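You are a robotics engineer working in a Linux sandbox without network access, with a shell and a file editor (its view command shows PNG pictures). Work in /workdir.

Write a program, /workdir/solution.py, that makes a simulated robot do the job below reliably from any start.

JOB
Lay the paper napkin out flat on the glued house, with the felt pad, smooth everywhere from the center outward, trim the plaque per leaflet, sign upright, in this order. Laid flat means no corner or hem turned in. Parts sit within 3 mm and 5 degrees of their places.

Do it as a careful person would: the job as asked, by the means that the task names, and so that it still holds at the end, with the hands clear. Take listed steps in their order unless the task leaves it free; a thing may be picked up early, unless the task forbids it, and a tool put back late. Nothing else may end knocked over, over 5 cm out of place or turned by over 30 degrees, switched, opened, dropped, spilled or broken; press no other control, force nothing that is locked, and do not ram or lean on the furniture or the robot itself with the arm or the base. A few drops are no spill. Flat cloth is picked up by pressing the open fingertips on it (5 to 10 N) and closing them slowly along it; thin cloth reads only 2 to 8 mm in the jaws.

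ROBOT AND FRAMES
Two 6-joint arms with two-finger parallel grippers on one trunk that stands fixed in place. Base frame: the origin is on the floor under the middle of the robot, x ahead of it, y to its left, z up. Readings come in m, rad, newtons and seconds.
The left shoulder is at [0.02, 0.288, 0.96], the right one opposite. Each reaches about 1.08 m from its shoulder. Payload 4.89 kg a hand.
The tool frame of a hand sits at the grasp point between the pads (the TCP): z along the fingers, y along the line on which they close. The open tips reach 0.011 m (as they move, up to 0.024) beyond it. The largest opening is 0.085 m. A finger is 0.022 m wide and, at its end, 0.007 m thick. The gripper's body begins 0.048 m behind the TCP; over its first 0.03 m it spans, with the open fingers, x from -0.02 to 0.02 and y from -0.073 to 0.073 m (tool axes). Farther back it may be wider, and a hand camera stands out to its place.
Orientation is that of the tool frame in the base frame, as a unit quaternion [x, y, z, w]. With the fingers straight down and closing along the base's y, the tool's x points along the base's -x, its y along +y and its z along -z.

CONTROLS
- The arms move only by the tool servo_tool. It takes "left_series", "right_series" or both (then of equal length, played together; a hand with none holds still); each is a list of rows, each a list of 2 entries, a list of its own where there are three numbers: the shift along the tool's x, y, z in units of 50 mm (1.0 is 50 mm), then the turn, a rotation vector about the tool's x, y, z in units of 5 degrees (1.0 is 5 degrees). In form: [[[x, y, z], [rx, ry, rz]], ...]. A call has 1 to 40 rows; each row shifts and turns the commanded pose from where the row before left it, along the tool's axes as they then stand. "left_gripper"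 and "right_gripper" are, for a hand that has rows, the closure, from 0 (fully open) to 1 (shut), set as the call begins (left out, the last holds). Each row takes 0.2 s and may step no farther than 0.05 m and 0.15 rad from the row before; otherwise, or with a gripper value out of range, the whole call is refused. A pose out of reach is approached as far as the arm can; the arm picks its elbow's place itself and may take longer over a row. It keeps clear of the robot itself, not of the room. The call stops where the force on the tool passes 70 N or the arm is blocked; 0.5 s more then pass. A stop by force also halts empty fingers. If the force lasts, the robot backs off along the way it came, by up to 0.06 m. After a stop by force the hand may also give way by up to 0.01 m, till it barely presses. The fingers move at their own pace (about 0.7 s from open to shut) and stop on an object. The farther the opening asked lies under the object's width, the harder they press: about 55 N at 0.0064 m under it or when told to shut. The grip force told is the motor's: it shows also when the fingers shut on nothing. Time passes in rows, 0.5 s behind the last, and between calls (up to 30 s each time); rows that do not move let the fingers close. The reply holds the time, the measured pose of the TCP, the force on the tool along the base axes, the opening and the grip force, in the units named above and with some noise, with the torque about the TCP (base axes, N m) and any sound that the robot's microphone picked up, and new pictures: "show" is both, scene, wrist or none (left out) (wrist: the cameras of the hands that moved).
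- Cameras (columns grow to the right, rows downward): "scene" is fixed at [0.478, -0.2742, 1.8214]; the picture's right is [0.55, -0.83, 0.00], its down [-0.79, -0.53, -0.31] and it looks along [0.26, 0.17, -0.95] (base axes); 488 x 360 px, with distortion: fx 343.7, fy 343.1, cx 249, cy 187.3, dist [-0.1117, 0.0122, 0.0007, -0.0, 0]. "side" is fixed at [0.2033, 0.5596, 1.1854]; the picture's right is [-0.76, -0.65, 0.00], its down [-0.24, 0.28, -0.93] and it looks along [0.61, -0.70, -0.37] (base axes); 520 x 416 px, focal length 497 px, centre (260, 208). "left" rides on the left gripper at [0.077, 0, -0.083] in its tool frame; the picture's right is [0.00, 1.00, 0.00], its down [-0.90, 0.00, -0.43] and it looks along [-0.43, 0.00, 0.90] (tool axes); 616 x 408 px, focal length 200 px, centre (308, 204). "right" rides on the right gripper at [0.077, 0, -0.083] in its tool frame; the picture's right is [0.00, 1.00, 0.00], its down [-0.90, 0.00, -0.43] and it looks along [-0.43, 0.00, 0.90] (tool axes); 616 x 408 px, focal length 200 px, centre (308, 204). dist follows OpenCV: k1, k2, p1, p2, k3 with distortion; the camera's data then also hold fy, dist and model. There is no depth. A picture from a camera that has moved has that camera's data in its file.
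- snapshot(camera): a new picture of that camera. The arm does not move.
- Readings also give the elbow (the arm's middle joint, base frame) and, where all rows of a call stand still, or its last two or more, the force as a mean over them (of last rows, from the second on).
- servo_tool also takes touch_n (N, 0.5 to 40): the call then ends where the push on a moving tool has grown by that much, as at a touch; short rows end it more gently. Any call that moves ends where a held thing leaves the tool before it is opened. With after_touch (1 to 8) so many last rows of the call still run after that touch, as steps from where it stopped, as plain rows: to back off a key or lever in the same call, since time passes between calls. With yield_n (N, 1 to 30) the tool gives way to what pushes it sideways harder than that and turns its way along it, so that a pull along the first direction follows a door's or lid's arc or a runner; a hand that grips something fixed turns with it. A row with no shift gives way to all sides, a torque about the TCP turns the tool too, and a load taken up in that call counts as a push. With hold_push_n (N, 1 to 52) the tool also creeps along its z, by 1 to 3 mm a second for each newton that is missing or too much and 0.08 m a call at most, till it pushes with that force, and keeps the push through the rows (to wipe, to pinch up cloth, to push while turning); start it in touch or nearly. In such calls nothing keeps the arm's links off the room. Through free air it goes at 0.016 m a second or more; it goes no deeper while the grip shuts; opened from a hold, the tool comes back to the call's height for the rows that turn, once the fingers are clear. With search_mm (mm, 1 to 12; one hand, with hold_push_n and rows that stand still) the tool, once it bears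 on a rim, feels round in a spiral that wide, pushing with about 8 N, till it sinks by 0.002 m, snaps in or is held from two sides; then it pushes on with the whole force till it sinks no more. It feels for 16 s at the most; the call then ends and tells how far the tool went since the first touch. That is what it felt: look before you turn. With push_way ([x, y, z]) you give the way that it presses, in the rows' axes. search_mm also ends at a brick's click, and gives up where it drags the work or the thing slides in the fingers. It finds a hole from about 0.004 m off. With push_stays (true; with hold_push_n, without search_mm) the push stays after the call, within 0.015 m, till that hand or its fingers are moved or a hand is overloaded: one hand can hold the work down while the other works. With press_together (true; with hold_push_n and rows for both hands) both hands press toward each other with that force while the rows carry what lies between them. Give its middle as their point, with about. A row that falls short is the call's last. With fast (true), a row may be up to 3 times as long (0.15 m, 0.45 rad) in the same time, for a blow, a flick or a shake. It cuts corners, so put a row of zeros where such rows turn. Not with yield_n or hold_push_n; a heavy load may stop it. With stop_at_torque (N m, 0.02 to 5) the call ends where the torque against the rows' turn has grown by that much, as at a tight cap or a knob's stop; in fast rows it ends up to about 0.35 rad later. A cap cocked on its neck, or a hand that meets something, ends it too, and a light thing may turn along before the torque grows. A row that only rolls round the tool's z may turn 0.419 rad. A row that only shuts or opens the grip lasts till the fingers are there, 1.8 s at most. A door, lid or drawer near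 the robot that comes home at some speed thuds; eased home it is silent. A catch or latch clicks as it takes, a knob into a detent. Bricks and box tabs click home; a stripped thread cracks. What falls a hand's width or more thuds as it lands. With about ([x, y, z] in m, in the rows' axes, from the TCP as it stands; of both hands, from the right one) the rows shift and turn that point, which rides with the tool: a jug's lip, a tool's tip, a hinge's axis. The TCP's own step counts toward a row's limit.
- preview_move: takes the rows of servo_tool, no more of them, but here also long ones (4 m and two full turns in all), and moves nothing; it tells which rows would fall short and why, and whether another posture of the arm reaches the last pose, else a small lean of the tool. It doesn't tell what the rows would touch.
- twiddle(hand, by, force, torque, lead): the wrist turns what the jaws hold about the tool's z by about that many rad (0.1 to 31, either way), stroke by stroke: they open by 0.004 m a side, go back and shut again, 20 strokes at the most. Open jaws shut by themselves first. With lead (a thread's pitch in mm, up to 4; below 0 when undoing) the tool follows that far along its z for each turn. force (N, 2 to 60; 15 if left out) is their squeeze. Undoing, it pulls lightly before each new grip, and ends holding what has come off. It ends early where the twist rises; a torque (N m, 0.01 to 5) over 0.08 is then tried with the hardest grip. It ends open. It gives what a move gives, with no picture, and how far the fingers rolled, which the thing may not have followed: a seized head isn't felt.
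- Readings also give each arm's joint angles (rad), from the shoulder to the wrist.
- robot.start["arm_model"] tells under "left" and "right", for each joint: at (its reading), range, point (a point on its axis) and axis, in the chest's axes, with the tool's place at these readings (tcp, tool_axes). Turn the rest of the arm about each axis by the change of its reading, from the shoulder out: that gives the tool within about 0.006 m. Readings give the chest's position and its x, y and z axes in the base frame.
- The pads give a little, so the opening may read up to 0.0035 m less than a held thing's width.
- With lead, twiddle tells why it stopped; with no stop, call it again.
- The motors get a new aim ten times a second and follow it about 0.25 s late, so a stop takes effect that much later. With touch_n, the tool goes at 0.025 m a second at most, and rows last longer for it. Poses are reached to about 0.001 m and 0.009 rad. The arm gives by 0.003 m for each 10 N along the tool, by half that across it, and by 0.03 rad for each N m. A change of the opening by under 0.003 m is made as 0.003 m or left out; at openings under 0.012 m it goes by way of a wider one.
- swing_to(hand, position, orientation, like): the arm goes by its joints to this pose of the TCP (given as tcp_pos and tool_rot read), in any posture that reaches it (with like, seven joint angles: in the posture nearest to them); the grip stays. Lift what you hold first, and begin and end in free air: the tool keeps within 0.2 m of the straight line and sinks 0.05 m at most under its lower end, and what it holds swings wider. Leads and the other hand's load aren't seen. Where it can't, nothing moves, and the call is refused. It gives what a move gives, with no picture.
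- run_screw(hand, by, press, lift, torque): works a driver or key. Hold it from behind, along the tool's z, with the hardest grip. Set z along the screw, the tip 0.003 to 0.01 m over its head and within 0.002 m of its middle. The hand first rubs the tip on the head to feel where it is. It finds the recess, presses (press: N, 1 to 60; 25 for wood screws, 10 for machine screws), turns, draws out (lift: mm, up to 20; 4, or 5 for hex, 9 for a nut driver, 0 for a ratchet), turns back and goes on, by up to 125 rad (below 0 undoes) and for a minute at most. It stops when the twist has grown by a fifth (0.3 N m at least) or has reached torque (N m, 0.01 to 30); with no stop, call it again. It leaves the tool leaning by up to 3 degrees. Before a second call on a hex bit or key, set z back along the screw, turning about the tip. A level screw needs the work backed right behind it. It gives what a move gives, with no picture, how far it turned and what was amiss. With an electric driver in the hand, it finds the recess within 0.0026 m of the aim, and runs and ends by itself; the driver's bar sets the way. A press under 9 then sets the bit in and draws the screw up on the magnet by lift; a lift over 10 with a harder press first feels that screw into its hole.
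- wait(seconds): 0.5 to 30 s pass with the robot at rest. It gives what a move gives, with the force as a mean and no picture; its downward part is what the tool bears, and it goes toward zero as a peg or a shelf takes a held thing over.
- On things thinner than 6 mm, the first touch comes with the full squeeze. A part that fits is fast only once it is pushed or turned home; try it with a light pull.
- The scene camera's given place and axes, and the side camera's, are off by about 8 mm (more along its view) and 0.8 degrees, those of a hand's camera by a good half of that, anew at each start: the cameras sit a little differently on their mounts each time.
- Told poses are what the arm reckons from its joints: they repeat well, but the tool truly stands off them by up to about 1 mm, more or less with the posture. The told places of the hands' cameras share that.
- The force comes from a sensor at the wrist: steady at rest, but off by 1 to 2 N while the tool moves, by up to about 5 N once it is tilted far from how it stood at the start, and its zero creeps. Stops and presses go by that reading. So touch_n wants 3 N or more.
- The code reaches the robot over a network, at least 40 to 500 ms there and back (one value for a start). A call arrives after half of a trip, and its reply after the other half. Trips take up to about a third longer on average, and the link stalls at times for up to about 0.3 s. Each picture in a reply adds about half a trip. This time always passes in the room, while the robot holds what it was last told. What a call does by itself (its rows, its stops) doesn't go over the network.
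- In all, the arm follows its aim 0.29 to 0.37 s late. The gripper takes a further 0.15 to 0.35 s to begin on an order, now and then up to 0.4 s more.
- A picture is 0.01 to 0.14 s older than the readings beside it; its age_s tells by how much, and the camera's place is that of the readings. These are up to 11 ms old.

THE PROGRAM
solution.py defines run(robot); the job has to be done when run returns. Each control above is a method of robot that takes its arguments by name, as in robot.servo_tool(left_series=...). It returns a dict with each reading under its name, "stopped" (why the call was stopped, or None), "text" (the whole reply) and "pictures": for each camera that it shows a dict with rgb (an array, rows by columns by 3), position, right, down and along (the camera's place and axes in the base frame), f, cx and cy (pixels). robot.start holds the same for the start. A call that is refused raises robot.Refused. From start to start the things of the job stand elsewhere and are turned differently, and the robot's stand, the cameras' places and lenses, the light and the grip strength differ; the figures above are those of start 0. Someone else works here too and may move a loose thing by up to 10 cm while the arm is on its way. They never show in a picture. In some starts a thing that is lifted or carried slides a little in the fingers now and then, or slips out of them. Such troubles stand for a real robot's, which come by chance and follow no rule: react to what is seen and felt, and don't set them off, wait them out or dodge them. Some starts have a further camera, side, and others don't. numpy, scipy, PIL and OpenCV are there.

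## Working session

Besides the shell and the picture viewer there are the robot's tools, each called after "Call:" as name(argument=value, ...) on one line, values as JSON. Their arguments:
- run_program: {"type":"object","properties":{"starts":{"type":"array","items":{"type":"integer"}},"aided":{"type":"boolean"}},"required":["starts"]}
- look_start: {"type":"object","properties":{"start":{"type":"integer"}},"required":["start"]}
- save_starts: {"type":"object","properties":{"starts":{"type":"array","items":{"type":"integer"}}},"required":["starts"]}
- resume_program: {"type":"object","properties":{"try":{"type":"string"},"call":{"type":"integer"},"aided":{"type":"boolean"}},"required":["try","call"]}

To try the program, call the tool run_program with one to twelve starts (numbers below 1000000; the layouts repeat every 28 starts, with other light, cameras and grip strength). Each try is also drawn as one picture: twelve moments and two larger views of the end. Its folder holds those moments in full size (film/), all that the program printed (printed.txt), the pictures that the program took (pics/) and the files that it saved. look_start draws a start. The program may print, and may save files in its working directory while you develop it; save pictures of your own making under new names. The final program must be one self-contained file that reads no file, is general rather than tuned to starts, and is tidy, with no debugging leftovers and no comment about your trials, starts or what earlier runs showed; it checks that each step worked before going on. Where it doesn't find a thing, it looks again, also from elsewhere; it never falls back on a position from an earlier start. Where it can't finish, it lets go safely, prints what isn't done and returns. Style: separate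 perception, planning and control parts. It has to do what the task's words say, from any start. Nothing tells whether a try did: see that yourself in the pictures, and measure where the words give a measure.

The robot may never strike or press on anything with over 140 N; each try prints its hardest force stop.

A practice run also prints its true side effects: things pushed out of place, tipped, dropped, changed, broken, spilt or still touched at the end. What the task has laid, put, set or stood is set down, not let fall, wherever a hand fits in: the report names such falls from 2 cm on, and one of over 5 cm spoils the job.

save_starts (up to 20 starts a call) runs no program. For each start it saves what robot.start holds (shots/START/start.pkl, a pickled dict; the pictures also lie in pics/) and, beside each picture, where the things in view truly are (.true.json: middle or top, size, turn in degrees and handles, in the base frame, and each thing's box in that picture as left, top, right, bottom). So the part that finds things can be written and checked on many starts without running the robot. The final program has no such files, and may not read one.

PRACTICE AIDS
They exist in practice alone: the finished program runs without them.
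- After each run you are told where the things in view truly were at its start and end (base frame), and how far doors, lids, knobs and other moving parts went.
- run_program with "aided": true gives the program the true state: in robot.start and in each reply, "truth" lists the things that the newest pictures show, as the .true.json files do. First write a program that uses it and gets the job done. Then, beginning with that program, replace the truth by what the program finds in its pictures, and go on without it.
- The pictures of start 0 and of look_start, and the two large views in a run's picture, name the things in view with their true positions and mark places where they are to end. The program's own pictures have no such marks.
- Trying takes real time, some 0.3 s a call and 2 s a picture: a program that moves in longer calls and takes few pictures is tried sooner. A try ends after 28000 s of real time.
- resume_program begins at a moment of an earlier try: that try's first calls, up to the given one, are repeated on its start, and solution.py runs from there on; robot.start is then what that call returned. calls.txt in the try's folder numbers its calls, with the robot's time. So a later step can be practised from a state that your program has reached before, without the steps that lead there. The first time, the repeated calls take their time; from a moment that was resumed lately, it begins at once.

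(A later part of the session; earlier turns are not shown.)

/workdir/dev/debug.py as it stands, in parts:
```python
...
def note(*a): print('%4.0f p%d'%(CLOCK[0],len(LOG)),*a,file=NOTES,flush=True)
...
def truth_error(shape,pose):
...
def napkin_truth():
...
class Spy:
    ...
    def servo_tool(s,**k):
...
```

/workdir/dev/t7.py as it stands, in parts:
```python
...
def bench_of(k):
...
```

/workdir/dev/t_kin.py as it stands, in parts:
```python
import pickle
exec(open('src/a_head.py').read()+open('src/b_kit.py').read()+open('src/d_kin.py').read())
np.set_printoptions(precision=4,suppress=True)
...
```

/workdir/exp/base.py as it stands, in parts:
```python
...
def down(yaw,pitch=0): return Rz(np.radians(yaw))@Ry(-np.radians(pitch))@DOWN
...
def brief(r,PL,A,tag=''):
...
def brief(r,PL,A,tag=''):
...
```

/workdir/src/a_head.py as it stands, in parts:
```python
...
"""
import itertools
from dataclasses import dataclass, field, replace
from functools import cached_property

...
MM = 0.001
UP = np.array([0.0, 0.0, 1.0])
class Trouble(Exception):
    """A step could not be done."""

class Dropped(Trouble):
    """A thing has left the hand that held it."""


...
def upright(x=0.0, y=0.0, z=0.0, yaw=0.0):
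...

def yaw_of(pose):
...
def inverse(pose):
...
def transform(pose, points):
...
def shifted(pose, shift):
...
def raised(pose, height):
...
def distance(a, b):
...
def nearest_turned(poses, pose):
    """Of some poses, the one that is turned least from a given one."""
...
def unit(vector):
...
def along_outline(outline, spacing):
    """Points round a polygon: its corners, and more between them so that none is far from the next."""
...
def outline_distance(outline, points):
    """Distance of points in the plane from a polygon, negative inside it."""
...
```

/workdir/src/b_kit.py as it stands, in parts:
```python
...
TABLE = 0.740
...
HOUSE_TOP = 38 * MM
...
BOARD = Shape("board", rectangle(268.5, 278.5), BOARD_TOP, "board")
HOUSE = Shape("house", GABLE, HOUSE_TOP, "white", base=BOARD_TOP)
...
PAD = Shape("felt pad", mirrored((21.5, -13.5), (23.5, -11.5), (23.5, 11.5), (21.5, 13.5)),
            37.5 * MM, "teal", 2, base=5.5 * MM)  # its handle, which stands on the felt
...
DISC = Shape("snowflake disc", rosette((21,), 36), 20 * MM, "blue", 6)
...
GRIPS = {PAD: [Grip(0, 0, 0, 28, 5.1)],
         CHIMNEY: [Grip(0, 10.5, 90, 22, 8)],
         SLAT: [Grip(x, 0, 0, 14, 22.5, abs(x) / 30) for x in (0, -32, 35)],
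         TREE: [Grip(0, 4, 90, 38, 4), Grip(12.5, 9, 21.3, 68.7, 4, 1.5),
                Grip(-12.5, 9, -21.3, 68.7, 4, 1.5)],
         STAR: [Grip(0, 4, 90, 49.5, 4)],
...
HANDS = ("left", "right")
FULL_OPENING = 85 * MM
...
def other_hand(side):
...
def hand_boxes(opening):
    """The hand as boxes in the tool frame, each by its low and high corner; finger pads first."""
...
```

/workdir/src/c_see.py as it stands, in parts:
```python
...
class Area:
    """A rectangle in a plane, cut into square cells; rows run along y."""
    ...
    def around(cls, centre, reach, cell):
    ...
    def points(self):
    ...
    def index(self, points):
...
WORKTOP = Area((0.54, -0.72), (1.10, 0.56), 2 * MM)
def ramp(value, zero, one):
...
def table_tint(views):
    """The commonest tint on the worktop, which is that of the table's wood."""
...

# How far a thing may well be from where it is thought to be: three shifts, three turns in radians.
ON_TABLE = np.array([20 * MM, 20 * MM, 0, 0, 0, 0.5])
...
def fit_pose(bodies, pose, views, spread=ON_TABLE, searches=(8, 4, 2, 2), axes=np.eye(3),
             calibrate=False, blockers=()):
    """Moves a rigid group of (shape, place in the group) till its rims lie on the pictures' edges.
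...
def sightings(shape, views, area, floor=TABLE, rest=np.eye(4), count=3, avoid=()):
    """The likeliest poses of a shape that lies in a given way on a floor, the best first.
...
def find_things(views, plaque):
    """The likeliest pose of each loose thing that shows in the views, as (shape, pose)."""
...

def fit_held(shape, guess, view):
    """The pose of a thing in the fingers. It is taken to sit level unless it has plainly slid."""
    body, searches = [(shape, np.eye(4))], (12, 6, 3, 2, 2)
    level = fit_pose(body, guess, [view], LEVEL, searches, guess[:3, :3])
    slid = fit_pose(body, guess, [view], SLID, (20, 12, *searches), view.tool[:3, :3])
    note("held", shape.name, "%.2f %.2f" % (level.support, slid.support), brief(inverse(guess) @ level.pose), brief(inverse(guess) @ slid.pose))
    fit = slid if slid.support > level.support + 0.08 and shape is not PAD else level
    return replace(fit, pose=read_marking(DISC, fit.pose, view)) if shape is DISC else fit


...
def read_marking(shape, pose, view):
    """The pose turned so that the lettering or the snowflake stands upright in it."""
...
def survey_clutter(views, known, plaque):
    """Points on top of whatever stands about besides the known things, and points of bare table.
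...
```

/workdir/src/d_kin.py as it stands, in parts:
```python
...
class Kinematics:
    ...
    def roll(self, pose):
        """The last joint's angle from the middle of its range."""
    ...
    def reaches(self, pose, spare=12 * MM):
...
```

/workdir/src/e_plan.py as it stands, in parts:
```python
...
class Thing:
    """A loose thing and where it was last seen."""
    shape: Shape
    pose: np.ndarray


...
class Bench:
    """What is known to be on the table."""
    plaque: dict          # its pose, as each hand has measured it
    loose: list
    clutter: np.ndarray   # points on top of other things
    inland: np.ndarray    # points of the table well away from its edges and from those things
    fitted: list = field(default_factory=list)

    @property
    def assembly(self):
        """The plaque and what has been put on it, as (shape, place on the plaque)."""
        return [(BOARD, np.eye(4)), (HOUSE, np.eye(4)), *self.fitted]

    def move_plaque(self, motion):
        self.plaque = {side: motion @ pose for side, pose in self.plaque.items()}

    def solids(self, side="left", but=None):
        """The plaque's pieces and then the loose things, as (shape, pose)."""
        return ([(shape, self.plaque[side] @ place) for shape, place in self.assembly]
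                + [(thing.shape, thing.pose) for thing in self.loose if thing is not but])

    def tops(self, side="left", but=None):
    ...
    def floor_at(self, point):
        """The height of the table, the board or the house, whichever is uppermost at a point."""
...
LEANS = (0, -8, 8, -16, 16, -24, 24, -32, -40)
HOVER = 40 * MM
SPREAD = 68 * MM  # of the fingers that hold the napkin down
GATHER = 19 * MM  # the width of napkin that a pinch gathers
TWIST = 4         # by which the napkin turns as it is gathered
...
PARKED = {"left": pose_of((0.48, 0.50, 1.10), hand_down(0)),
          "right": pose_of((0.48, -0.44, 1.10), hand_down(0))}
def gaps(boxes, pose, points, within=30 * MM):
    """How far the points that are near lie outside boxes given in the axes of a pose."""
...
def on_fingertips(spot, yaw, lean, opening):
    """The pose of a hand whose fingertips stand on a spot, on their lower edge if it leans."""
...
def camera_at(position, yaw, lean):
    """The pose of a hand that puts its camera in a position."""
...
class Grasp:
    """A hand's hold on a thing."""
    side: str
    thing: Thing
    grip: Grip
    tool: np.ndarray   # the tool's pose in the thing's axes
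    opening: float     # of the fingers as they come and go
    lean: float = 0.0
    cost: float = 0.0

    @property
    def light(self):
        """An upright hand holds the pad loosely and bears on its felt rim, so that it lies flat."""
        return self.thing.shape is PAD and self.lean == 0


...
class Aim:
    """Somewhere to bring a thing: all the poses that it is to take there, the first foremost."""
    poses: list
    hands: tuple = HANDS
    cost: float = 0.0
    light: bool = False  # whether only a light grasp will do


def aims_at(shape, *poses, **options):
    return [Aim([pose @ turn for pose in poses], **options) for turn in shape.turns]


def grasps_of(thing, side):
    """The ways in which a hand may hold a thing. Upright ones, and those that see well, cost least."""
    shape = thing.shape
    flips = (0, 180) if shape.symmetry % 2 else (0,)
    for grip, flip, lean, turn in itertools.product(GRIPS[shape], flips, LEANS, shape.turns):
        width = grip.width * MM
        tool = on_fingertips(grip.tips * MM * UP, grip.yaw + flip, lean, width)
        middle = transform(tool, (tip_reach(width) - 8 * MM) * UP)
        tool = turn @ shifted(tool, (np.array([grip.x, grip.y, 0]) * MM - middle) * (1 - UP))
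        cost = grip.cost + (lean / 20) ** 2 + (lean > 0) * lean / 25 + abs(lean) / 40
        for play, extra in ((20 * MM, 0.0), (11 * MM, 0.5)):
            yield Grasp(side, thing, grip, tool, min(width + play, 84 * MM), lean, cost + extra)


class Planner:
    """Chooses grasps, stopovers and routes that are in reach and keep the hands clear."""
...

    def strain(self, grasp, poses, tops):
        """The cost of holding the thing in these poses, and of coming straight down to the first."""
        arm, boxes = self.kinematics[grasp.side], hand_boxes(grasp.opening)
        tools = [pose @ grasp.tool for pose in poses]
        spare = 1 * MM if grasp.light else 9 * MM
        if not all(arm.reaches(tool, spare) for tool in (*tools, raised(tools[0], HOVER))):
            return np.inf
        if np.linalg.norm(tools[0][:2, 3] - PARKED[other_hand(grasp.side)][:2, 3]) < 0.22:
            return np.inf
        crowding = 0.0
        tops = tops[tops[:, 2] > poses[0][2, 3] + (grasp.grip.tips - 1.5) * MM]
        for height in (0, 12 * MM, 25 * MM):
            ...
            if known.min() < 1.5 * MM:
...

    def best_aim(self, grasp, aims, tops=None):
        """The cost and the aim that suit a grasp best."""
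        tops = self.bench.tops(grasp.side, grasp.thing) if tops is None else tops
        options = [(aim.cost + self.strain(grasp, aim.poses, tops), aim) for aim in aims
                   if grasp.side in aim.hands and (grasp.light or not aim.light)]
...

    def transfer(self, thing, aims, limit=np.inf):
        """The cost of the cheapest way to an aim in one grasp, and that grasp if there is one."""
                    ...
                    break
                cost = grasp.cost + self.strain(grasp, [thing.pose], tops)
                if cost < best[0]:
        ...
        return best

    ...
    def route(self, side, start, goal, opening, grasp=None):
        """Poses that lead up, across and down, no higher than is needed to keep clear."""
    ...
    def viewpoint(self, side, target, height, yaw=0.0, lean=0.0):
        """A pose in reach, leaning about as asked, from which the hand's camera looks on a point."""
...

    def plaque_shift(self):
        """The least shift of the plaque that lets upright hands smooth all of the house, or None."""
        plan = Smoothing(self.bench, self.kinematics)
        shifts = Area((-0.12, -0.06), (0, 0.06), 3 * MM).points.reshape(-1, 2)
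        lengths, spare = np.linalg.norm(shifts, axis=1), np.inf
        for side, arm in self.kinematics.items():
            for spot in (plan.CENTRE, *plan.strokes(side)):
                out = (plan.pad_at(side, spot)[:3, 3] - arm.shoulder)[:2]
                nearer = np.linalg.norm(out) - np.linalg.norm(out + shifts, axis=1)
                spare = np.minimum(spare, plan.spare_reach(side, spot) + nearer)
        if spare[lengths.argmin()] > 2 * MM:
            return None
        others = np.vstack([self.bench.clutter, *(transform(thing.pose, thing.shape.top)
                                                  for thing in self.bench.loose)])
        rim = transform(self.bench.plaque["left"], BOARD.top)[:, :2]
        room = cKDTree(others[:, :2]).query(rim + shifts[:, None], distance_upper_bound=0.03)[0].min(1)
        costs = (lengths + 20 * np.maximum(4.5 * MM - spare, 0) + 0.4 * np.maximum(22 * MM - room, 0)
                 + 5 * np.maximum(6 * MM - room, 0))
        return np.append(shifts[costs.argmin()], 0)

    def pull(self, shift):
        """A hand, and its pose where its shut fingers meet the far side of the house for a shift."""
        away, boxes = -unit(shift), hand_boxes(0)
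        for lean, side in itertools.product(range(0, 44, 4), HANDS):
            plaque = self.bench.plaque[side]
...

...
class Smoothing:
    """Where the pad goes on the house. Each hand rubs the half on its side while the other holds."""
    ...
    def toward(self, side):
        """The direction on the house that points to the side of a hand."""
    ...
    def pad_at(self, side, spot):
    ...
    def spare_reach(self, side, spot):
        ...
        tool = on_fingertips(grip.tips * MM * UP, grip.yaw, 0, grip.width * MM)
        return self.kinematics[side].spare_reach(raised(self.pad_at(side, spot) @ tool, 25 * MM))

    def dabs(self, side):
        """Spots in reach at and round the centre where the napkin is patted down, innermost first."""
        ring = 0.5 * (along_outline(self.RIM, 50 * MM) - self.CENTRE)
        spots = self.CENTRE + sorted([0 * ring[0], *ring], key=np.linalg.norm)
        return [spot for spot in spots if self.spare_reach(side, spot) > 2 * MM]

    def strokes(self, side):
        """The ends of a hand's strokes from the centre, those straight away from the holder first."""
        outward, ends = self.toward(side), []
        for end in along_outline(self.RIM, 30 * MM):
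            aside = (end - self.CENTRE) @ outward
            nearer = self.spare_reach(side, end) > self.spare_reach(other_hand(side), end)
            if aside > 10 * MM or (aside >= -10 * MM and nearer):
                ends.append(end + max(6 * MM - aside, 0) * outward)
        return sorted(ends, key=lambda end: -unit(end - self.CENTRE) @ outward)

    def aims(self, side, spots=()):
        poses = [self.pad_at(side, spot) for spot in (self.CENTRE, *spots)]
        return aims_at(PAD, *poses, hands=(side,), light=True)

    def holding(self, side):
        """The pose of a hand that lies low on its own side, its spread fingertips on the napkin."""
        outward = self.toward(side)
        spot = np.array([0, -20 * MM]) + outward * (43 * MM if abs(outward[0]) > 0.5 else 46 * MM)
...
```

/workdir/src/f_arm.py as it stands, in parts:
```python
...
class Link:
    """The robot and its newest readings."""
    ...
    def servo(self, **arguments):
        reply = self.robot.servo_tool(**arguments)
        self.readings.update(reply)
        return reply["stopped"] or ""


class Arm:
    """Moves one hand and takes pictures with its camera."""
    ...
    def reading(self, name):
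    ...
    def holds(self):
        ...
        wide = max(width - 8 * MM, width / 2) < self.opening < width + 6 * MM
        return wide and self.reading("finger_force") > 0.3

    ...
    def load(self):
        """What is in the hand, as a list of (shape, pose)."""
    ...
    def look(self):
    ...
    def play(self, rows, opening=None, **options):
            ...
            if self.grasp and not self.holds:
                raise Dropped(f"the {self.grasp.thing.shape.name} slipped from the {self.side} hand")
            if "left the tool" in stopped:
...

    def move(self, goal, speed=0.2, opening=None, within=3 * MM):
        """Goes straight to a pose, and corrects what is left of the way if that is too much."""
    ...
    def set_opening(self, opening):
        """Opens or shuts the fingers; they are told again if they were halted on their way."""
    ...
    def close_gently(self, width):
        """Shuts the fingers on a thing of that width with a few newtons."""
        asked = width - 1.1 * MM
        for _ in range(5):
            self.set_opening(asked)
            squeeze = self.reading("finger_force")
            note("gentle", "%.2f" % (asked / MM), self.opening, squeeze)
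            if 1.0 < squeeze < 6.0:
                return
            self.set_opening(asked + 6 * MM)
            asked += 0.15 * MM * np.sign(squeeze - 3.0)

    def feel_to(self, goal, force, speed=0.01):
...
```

```bash
cd /workdir; cp -r src src_old_0310
python3 - <<'E'
import re
def sub(f,a,b,n=1):
    s=open(f).read(); assert s.count(a)>=1,(f,a); open(f,'w').write(s.replace(a,b) if n==0 else s.replace(a,b,n))
sub('src/a_head.py','''class Dropped(Trouble):
    """A thing has left the hand that held it."""''','''class Slipped(Trouble):
    """A thing has slipped in, or out of, the hand that held it."""''')
sub('src/a_head.py','import itertools\n','import itertools\nfrom contextlib import suppress\n')
sub('src/f_arm.py','raise Dropped','raise Slipped')
sub('src/f_arm.py','''        reply = self.robot.servo_tool(**arguments)
''','''        try:
            reply = self.robot.servo_tool(**arguments)
        except self.robot.Refused as refusal:
            raise Trouble(f"a move was refused: {refusal}") from refusal
''')
sub('src/f_arm.py','''        """Shuts the fingers on a thing of that width with a few newtons."""
        asked = width - 1.1 * MM
        for _ in range(5):
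            self.set_opening(asked)
            squeeze = self.reading("finger_force")
            note("gentle", "%.2f" % (asked / MM), self.opening, squeeze)
            if 1.0 < squeeze < 6.0:
                return
            self.set_opening(asked + 6 * MM)
            asked += 0.15 * MM * np.sign(squeeze - 3.0)
''','''        """Shuts the fingers on a thing of that width with a few newtons; tells whether that worked."""
        asked = width - 1.1 * MM
        for _ in range(5):
            self.set_opening(asked)
            note("gentle", "%.2f" % (asked / MM), self.opening, self.squeeze)
            if 1.0 < self.squeeze < 6.0:
                return True
            if self.opening > width + 1 * MM:
                break
            asked += 0.15 * MM * np.sign(self.squeeze - 3.0)
            self.set_opening(asked + 6 * MM)
        return False
''')
sub('src/f_arm.py','''    @property
    def holds(self):''','''    @property
    def squeeze(self):
        return self.reading("finger_force")

    @property
    def holds(self):''')
sub('src/f_arm.py','return wide and self.reading("finger_force") > 0.3','return wide and self.squeeze > 0.3')
# planner
f='src/e_plan.py'
sub(f,'''    """A loose thing and where it was last seen."""
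    shape: Shape
    pose: np.ndarray
''','''    """A loose thing, where it was last seen, and where it was first picked up."""
    shape: Shape
    pose: np.ndarray
    origin: np.ndarray = None
''')
sub(f,'''    fitted: list = field(default_factory=list)

''','''    fitted: list = field(default_factory=list)
    drawn: np.ndarray = field(default_factory=lambda: np.zeros(2))  # how far the plaque has gone

''')
sub(f,'''    def move_plaque(self, motion):
        self.plaque = {side: motion @ pose for side, pose in self.plaque.items()}
''','''    def move_plaque(self, side, pose):
        """Takes over a hand's new measurement of the plaque for both hands."""
        self.drawn = self.drawn + (pose - self.plaque[side])[:2, 3]
        motion = pose @ inverse(self.plaque[side])
        self.plaque = {hand: motion @ old for hand, old in self.plaque.items()}

    def things(self, shape):
        return [thing for thing in self.loose if thing.shape is shape]
''')
sub(f,'''    lean: float = 0.0
    cost: float = 0.0

    @property
    def light(self):
        """An upright hand holds the pad loosely and bears on its felt rim, so that it lies flat."""
        return self.thing.shape is PAD and self.lean == 0
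''','''    cost: float = 0.0
    light: bool = False  # an upright hand holds the pad loosely and bears on its rim, so it lies flat
''')
sub(f,'''            yield Grasp(side, thing, grip, tool, min(width + play, 84 * MM), lean, cost + extra)''',
'''            yield Grasp(side, thing, grip, tool, min(width + play, 84 * MM), cost + extra,
                        light=shape is PAD and lean == 0)''')
sub(f,'''HOVER = 40 * MM
''','''HOVER = 40 * MM
MAX_DRAW = 43 * MM  # the plaque is moved no farther than this
''')
a=open(f).read(); i=a.index('    def plaque_shift(self):'); j=a.index('    def pull(self, shift):')
a=a[:i]+'''    def plaque_shift(self):
        """The least shift of the plaque that lets upright hands smooth all of the house, or None."""
        plan = Smoothing(self.bench, self.kinematics)
        shifts = Area((-0.06, -0.06), (0, 0.06), 2 * MM).points.reshape(-1, 2)
        lengths, spare = np.linalg.norm(shifts, axis=1), np.inf
        for side, arm in self.kinematics.items():
            for spot in (plan.CENTRE, *plan.rim(side)):
                out = (plan.pad_at(side, spot)[:3, 3] - arm.shoulder)[:2]
                nearer = np.linalg.norm(out) - np.linalg.norm(out + shifts, axis=1)
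                spare = np.minimum(spare, plan.spare_reach(side, spot) + nearer)
        others = np.vstack([self.bench.clutter, *(transform(thing.pose, thing.shape.top)
                                                  for thing in self.bench.loose)])
        rim = transform(self.bench.plaque["left"], along_outline(BOARD.outline, 3 * MM) @ np.eye(2, 3))
        room = cKDTree(others[:, :2]).query(rim[:, :2] + shifts[:, None], distance_upper_bound=0.03)[0].min(1)
        stay = lengths.argmin()
        costs = lengths + 20 * np.maximum(3 * MM - spare, 0) + 0.4 * np.maximum(22 * MM - room, 0)
        barred = ((room < min(9 * MM, room[stay]))
                  | (np.linalg.norm(shifts + self.bench.drawn, axis=1) > MAX_DRAW))
        best = np.where(barred, np.inf, costs).argmin()
        if spare[stay] > -2 * MM or barred[best] or spare[best] < spare[stay] + 3 * MM:
            return None
        return np.append(shifts[best], 0)

'''+a[j:]
i=a.index('    def dabs(self, side):'); j=a.index('    def aims(self, side, spots=()):')
a=a[:i]+'''    def dabs(self, side):
        """Spots in reach at and round the centre where the napkin is patted down, innermost first."""
        ring = 0.5 * (along_outline(self.RIM, 50 * MM) - self.CENTRE)
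        spots = self.CENTRE + sorted([0 * ring[0], *ring], key=np.linalg.norm)
        return [spot for spot in spots if self.spare_reach(side, spot) > 0]

    def rim(self, side):
        """A hand's share of the rim, the spots that lie straight away from the holder first."""
        outward, ends = self.toward(side), []
        for end in along_outline(self.RIM, 30 * MM):
            aside = (end - self.CENTRE) @ outward
            nearer = self.spare_reach(side, end) > self.spare_reach(other_hand(side), end)
            if aside > 10 * MM or (aside >= -10 * MM and nearer):
                ends.append(end + max(6 * MM - aside, 0) * outward)
        return sorted(ends, key=lambda end: -unit(end - self.CENTRE) @ outward)

    def strokes(self, side):
        """The ends of a hand's strokes from the centre, as near to the rim as it reaches."""
        ways = [np.linspace(end, self.CENTRE, 60) for end in self.rim(side)]
        return [next((spot for spot in way if self.spare_reach(side, spot) > -2 * MM), self.CENTRE)
                for way in ways]

'''+a[j:]
open(f,'w').write(a)
E
cat > /tmp/t.py <<'E'
exec(open('dev/t7.py').read().split("if __name__")[0])
B,T=bench_of(15); sm=Smoothing(B,K)
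grip = GRIPS[PAD][0]
tool = on_fingertips(grip.tips * MM * UP, grip.yaw, 0, grip.width * MM)
for h in (0,15,25,40): print(h,[round(K['left'].spare_reach(raised(sm.pad_at('left',e)@tool,h*MM))*1e3,1) for e in sm.rim('left')])
E
python3 /tmp/t.py; sed -n 1,40p dev/t7.py
```

```text
0 [np.float64(33.2), np.float64(59.4), np.float64(6.8), np.float64(85.4), np.float64(-14.1), np.float64(70.7), np.float64(-35.0)]
15 [np.float64(31.4), np.float64(57.5), np.float64(5.0), np.float64(83.4), np.float64(-15.8), np.float64(68.7), np.float64(-36.7)]
25 [np.float64(30.0), np.float64(56.1), np.float64(3.7), np.float64(81.9), np.float64(-17.1), np.float64(67.2), np.float64(-38.0)]
40 [np.float64(27.7), np.float64(53.7), np.float64(1.4), np.float64(79.5), np.float64(-19.3), np.float64(64.8), np.float64(-40.1)]
exec(open('dev/lib.py').read())
sys.path.insert(0,'tools'); from truth import things
S=load(RUNS[0])['start']; K={h:Kinematics(S['arm_model'][h],np.array(S['chest position'])) for h in HANDS}
def bench_of(k):
    T=things(k); P=truth_pose(T['plaque'])
    loose=[Thing(NAMES[t['name']],truth_pose(t)) for t in T.values() if t['name'] in NAMES and t['name'] not in('plaque','paper napkin')]
    g=Area((0.66,-0.47),(1.0,0.4),0.005).points.reshape(-1,2)
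    return Bench({h:P for h in HANDS},loose,np.array([[0.68,0.41,0.81]]),g),T
if __name__=='__main__':
  for k in range(28):
    B,T=bench_of(k); pl=Planner(B,K); out=[]; t=time.time()
    for sh,place in PLACES:
        aims=aims_at(sh,B.plaque['left']@place)
        c,g,p=min((pl.transfer(th,aims) for th in B.loose if th.shape is sh),key=lambda o:o[0])
        s=''
        if c>3.5:
            th=[th for th in B.loose if th.shape is sh][0]
            c2,g2,p2=pl.transfer(th,pl.stopovers(th,aims)); s='(via %.1f)'%c2
            g=g or g2
        out.append('%s%s%+d %.1f%s'%(sh.name[:2],g.side[0].upper(),round(np.degrees(np.arcsin(-g.tool[2,0]))),c,s) if g else 'NONE '+sh.name)
        B.loose.remove(g.thing if g else th); B.fitted.append((sh,place))
    print(k,' | '.join(out),'%.1fs'%(time.time()-t))
```

```bash
cd /workdir
python3 - <<'E'
def sub(f,a,b,n=1):
    s=open(f).read(); assert s.count(a)>=1,(f,a); open(f,'w').write(s.replace(a,b) if n==0 else s.replace(a,b,n))
f='src/e_plan.py'
sub(f,'spare_reach(raised(self.pad_at(side, spot) @ tool, 25 * MM))','spare_reach(self.pad_at(side, spot) @ tool)')
sub(f,'if self.spare_reach(side, spot) > 0]','if self.spare_reach(side, spot) > 4 * MM]')
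sub(f,'if self.spare_reach(side, spot) > -2 * MM), self.CENTRE)','if self.spare_reach(side, spot) > 1 * MM), self.CENTRE)')
sub(f,'np.maximum(3 * MM - spare, 0)','np.maximum(6 * MM - spare, 0)')
sub(f,'if spare[stay] > -2 * MM or','if spare[stay] > 1 * MM or')
sub(f,'''    def aims(self, side, spots=()):
        poses = [self.pad_at(side, spot) for spot in (self.CENTRE, *spots)]
        return aims_at(PAD, *poses, hands=(side,), light=True)
''','''    def aims(self, side):
        return aims_at(PAD, self.pad_at(side, self.CENTRE), hands=(side,), light=True)

    def overdone(self, lies):
        """A misplacement of the napkin, enlarged by the play of the pad that is to undo it."""
        centre = upright(*self.CENTRE)
        error = inverse(centre) @ lies @ centre
        shift, turn = error[:2, 3], yaw_of(error)
        shift = shift + shift / max(np.linalg.norm(shift) / MM, 1.5)
        return centre @ upright(*shift, 0, turn + np.clip(turn / 2, -0.5, 0.5)) @ inverse(centre)
''')
# one pose per aim
sub(f,'''    """Somewhere to bring a thing: all the poses that it is to take there, the first foremost."""
    poses: list
''','''    """Somewhere to bring a thing."""
    pose: np.ndarray
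''')
sub(f,'''def aims_at(shape, *poses, **options):
    return [Aim([pose @ turn for pose in poses], **options) for turn in shape.turns]''','''def aims_at(shape, pose, **options):
    return [Aim(pose @ turn, **options) for turn in shape.turns]''')
s=open(f).read(); i=s.index('    def strain('); j=s.index('    def best_aim(')
s=s[:i]+'''    def strain(self, grasp, pose, tops):
        """The cost of holding the thing in a pose and of coming straight down to it."""
        arm, boxes, tool = self.kinematics[grasp.side], hand_boxes(grasp.opening), pose @ grasp.tool
        if not arm.reaches(raised(tool, HOVER), 1 * MM if grasp.light else 9 * MM):
            return np.inf
        if np.linalg.norm(tool[:2, 3] - PARKED[other_hand(grasp.side)][:2, 3]) < 0.22:
            return np.inf
        crowding = 0.0
        tops = tops[tops[:, 2] > pose[2, 3] + (grasp.grip.tips - 1.5) * MM]
        for height in (0, 12 * MM, 25 * MM):
            known, other = (gaps(boxes, raised(tool, height), points)
                            for points in (tops, self.bench.clutter))
            if known.min() < 1.5 * MM:
                return np.inf
            crowding = max(crowding, (ramp(known, 8 * MM, 0) ** 2).sum() / 12
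                           + (ramp(other, 12 * MM, 0) ** 2).sum() / 4)
        return crowding + np.interp(abs(arm.roll(tool)), [0, 150, 170], [0, 0.1, 1.1])

'''+s[j:]
s=s.replace('self.strain(grasp, aim.poses, tops)','self.strain(grasp, aim.pose, tops)').replace('self.strain(grasp, [thing.pose], tops)','self.strain(grasp, thing.pose, tops)')
open(f,'w').write(s)

f='src/c_see.py'
sub(f,'''def fit_held(shape, guess, view):''','''def find_again(shape, views, area, solids):
    """The best sighting of a thing on the table, else on the board or the house, or None.

    `solids` are the (shape, pose) of the board, the house and then all the other things.
    """
    for floor in (None, 0, 1):
        if floor is None:
            fits = sightings(shape, views, area, count=2, avoid=solids)
        else:
            under, pose = solids[floor]
            fits = sightings(shape, views, Area.around(pose[:3, 3], under.radius, area.cell),
                             TABLE + under.height, count=2, avoid=solids[floor + 1:])
            fits = [fit for fit in fits
                    if outline_distance(under.outline, (inverse(pose) @ fit.pose)[None, :2, 3]) < 0]
        note("again", shape.name, floor, [("%.2f" % fit.support, truth_error(shape, fit.pose)) for fit in fits])
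        if fits and fits[0].support > FOUND:
            return fits[0].pose
    return None


def find_plaque(assembly, guess, view, blockers):
    """The plaque with all that is on it, where it was or else a hand's width or so from there."""
    def fit_from(shift):
        return fit_pose(assembly, shifted(guess, (*shift, 0)), [view], searches=(14, 8, 4, 2, 2),
                        blockers=blockers)
    fit = fit_from((0, 0))
    if fit.support > FOUND:
        return fit
    return max(map(fit_from, Area.around(np.zeros(2), 0.1, 0.025).points.reshape(-1, 2)),
               key=lambda fit: fit.support)


def fit_held(shape, guess, view):''')
sub(f,'''# How far a thing may well be''','''FOUND = 0.4  # the least support of a fit that is believed

# How far a thing may well be''')
E
cat > src/g_work.py <<'E'
SWEEP = (("left", 0.62, 0.42, 8), ("right", 0.62, -0.12, 8), ("right", 0.76, -0.30, -8),
         ("right", 0.62, -0.48, 8), ("left", 0.76, 0.24, -8), ("left", 0.62, 0.06, 8))
ROUND_VIEWS = ((0.26, 0, 10), (0.20, -90, -5), (0.17, 0, 0), (0.20, 75, 15), (0.24, 170, -15))
AWKWARD = 3.5  # the cost of a grasp from which a stopover is thought of


class Hands:
    """Finds things on the table, takes them and puts them down."""

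    def __init__(self, robot):
        link = Link(robot)
        self.arms = {side: Arm(link, side) for side in HANDS}
        self.bench = self.planner = None

    # ---- Getting about

    def travel(self, arm, goal, opening=None, speed=0.2):
        widest = max(arm.opening, opening or 0)
        for pose in self.planner.route(arm.side, arm.pose, goal, widest, arm.grasp):
            upward = np.linalg.norm((pose - arm.pose)[:2, 3]) < 3 * MM
            arm.move(pose, min(speed, 0.1) if upward else speed, None if upward else opening)
        if opening is not None and abs(arm.opening - opening) > 3 * MM:
            arm.set_opening(opening)

    def park(self, side):
        if distance(self.arms[side].pose, PARKED[side]) > 0.02:
            self.travel(self.arms[side], PARKED[side])

    def alone(self, side):
        """The arm of a side, with the other one out of its way."""
        self.park(other_hand(side))
        return self.arms[side]

    # ---- Looking

    def sweep(self, attempt):
        """Views of the whole table from high above it, from other places at each attempt."""
        views = []
        for side, x, y, lean in SWEEP:
            position = np.array([x, y, 1.13]) + attempt * np.array([-0.02, 0.05 * (-1) ** attempt, 0])
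            self.arms[side].move(camera_at(position, 0, lean), opening=FULL_OPENING)
            views.append(self.arms[side].look())
        return views

    def survey(self):
        """Finds the plaque, learns from it how the cameras sit, and then finds everything else."""
        views, plaque = [], None
        kinematics = {side: arm.kinematics for side, arm in self.arms.items()}
        for attempt in range(3):
            views += self.sweep(attempt)
            plaque = plaque or self.measure_plaque(views)
            found = find_things(views, plaque["left"]) if plaque else []
            if len(found) == len(LOOSE):
                known = [(BOARD, plaque["left"]), (HOUSE, plaque["left"]), *found]
                self.bench = Bench(plaque, [Thing(*item) for item in found],
                                   *survey_clutter(views, known, plaque["left"]))
                self.planner = Planner(self.bench, kinematics)
                note([(t.shape.name[:4], truth_error(t.shape, t.pose)) for t in self.bench.loose])
                return
        raise Trouble(f"{'not all of the kit' if plaque else 'no plaque'} was found")

    def measure_plaque(self, views):
        """The plaque's pose as each hand measures it, or None."""
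        own = {side: [view for view in views if view.eye is arm.eye] for side, arm in self.arms.items()}
        for side, arm in self.arms.items():
            arm.eye.wood, arm.eye.error = table_tint(own[side]), np.eye(4)
        for house in sightings(HOUSE, views, WORKTOP, count=2):
            fits = {side: self.calibrate(self.arms[side], house.pose, own[side]) for side in HANDS}
            if all(fit.support > FOUND for fit in fits.values()):
                return {side: fit.pose for side, fit in fits.items()}
        return None

    def calibrate(self, arm, plaque, far_views):
        """Looks at the plaque from all round, and fits both its pose and that of the camera."""
        views, arm.eye.error = [], np.eye(4)
        other = self.arms[other_hand(arm.side)]
        if abs(other.pose[1, 3]) < 0.4:
            other.move(PARKED[other.side])
        for height, yaw, lean in ROUND_VIEWS:
            yaw *= -1 if arm.side == "left" else 1
            pose = viewpoint(arm.kinematics, plaque[:3, 3] + HOUSE_TOP * UP, height, yaw, lean)
            if pose is not None:
                arm.move(pose)
                views.append(arm.look())
        house, board = (HOUSE, np.eye(4)), (BOARD, np.eye(4))
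        fit = fit_pose([house], plaque, views, searches=(16, 8, 4, 2), calibrate=True)
        fit = fit_pose([house, board], fit.pose, views + far_views, searches=(4, 2, 2), calibrate=True)
        note("calib", arm.side, "%.2f" % fit.support, truth_error(HOUSE, fit.pose))
        return fit

    def look_on(self, point, height, side=None):
        """An arm and its view from above a point; the nearer arm unless one is asked for."""
        side = side or HANDS[int(point[1] < 0.04)]
        for side in (side, other_hand(side)):
            pose = viewpoint(self.arms[side].kinematics, point, height)
            if pose is not None:
                arm = self.alone(side)
                self.travel(arm, pose, None if arm.grasp else FULL_OPENING)
                return arm, arm.look()
        raise Trouble("a spot is out of sight")

    def locate(self, thing, side=None):
        """Measures from near by where a thing lies, and gives that view. If need be it is sought."""
        for attempt in range(5):
            expected = thing.pose
            view = self.look_on(expected[:3, 3], 0.20 + 0.02 * attempt, side)[1]
            pose = find_again(thing.shape, [view], Area.around(expected[:3, 3], 0.16, 2 * MM),
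                              self.bench.solids(but=thing))
            if pose is None:
                self.search(thing, attempt)
                side = None
                continue
            pose = nearest_turned([pose @ turn for turn in thing.shape.turns], expected)
            thing.pose = read_marking(thing.shape, pose, view)
            if distance(thing.pose, expected) < 40 * MM:
                return view
        raise Trouble(f"the {thing.shape.name} was not found")

    def search(self, thing, attempt):
        """Looks all over the table for a thing that isn't where it was thought to be."""
        for side in HANDS:
            self.park(side)
        pose = find_again(thing.shape, self.sweep(attempt % 3), WORKTOP, self.bench.solids(but=thing))
        if pose is not None:
            thing.pose = pose

    def still_there(self, arm, thing):
        """Whether the hand's camera shows the thing where it was. If so, it is measured anew."""
        view = arm.look()
        fit = fit_pose([(thing.shape, np.eye(4))], thing.pose, [view], searches=(10, 5, 2, 2))
        note("there", thing.shape.name, "%.2f" % fit.support, brief(inverse(thing.pose) @ fit.pose), truth_error(thing.shape, fit.pose))
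        if fit.support < FOUND or distance(fit.pose, thing.pose) > 6 * MM:
            return False
        thing.pose = read_marking(DISC, fit.pose, view) if thing.shape is DISC else fit.pose
        return True

    def follow_plaque(self, side=None):
        """Measures the plaque anew from above it, for it slides easily. Gives its pose and the view."""
        for height in (0.21, 0.25, 0.19, 0.28):
            arm, view = self.look_on(self.bench.plaque["left"][:3, 3] + HOUSE_TOP * UP, height, side)
            expected = self.bench.plaque[arm.side]
            fit = find_plaque(self.bench.assembly, expected, view, arm.load)
            note("follow", arm.side, "%.2f" % fit.support, brief(inverse(expected) @ fit.pose), truth_error(HOUSE, fit.pose), napkin_truth())
            if fit.support > FOUND:
                self.bench.move_plaque(arm.side, fit.pose)
                if distance(fit.pose, expected) < 50 * MM:
                    return fit.pose, view
        raise Trouble("the plaque was lost from sight")

    # ---- Taking and putting down

    def persist(self, step, *arguments):
        """Does a step, and takes it up again when a thing slips."""
        for _ in range(5):
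            try:
                return step(*arguments)
            except Slipped as mishap:
                print(f"{mishap}; trying again")
                note("SLIP", mishap)
                self.mind_losses()
        raise Trouble("things keep slipping")

    def mind_losses(self):
        """Notes where a thing has fallen from a hand, and brings that hand clear of it."""
        for arm in self.arms.values():
            if arm.grasp and not arm.holds:
                pose = arm.load[0][1]
                arm.grasp.thing.pose = upright(*pose[:2, 3], self.bench.floor_at(pose[:3, 3]), yaw_of(pose))
                self.let_go(arm, arm.grasp)

    def fetch(self, thing, aims):
        """The arm that has a thing in a grasp that suits one of the aims, after stopovers if need be."""
        for _ in range(7):
            for arm in self.arms.values():
                if arm.grasp:
                    self.set_down(arm, self.planner.stopovers(thing, aims), unless=aims)
                if arm.grasp:
                    return arm
            grasp = self.planner.transfer(thing, aims)[1]
            self.locate(thing, grasp and grasp.side)
            cost, grasp = self.planner.transfer(thing, aims)
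            stopovers = self.planner.stopovers(thing, aims) if cost > AWKWARD else []
            detour = self.planner.transfer(thing, stopovers, limit=cost - 2.5)[1]
            if not (detour or grasp):
                raise Trouble(f"there is no way to take the {thing.shape.name}")
            note("fetch", thing.shape.name, (detour or grasp).side, (detour or grasp).grip, "lean %.0f cost %.1f" % (np.degrees(np.arcsin(-(detour or grasp).tool[2, 0])), cost), "via" if detour else "")
            if self.take(detour or grasp):
                if not detour:
                    return self.arms[grasp.side]
                self.set_down(self.arms[detour.side], stopovers)
        raise Trouble(f"the {thing.shape.name} could not be taken")
E
```

```text
(no output)
```

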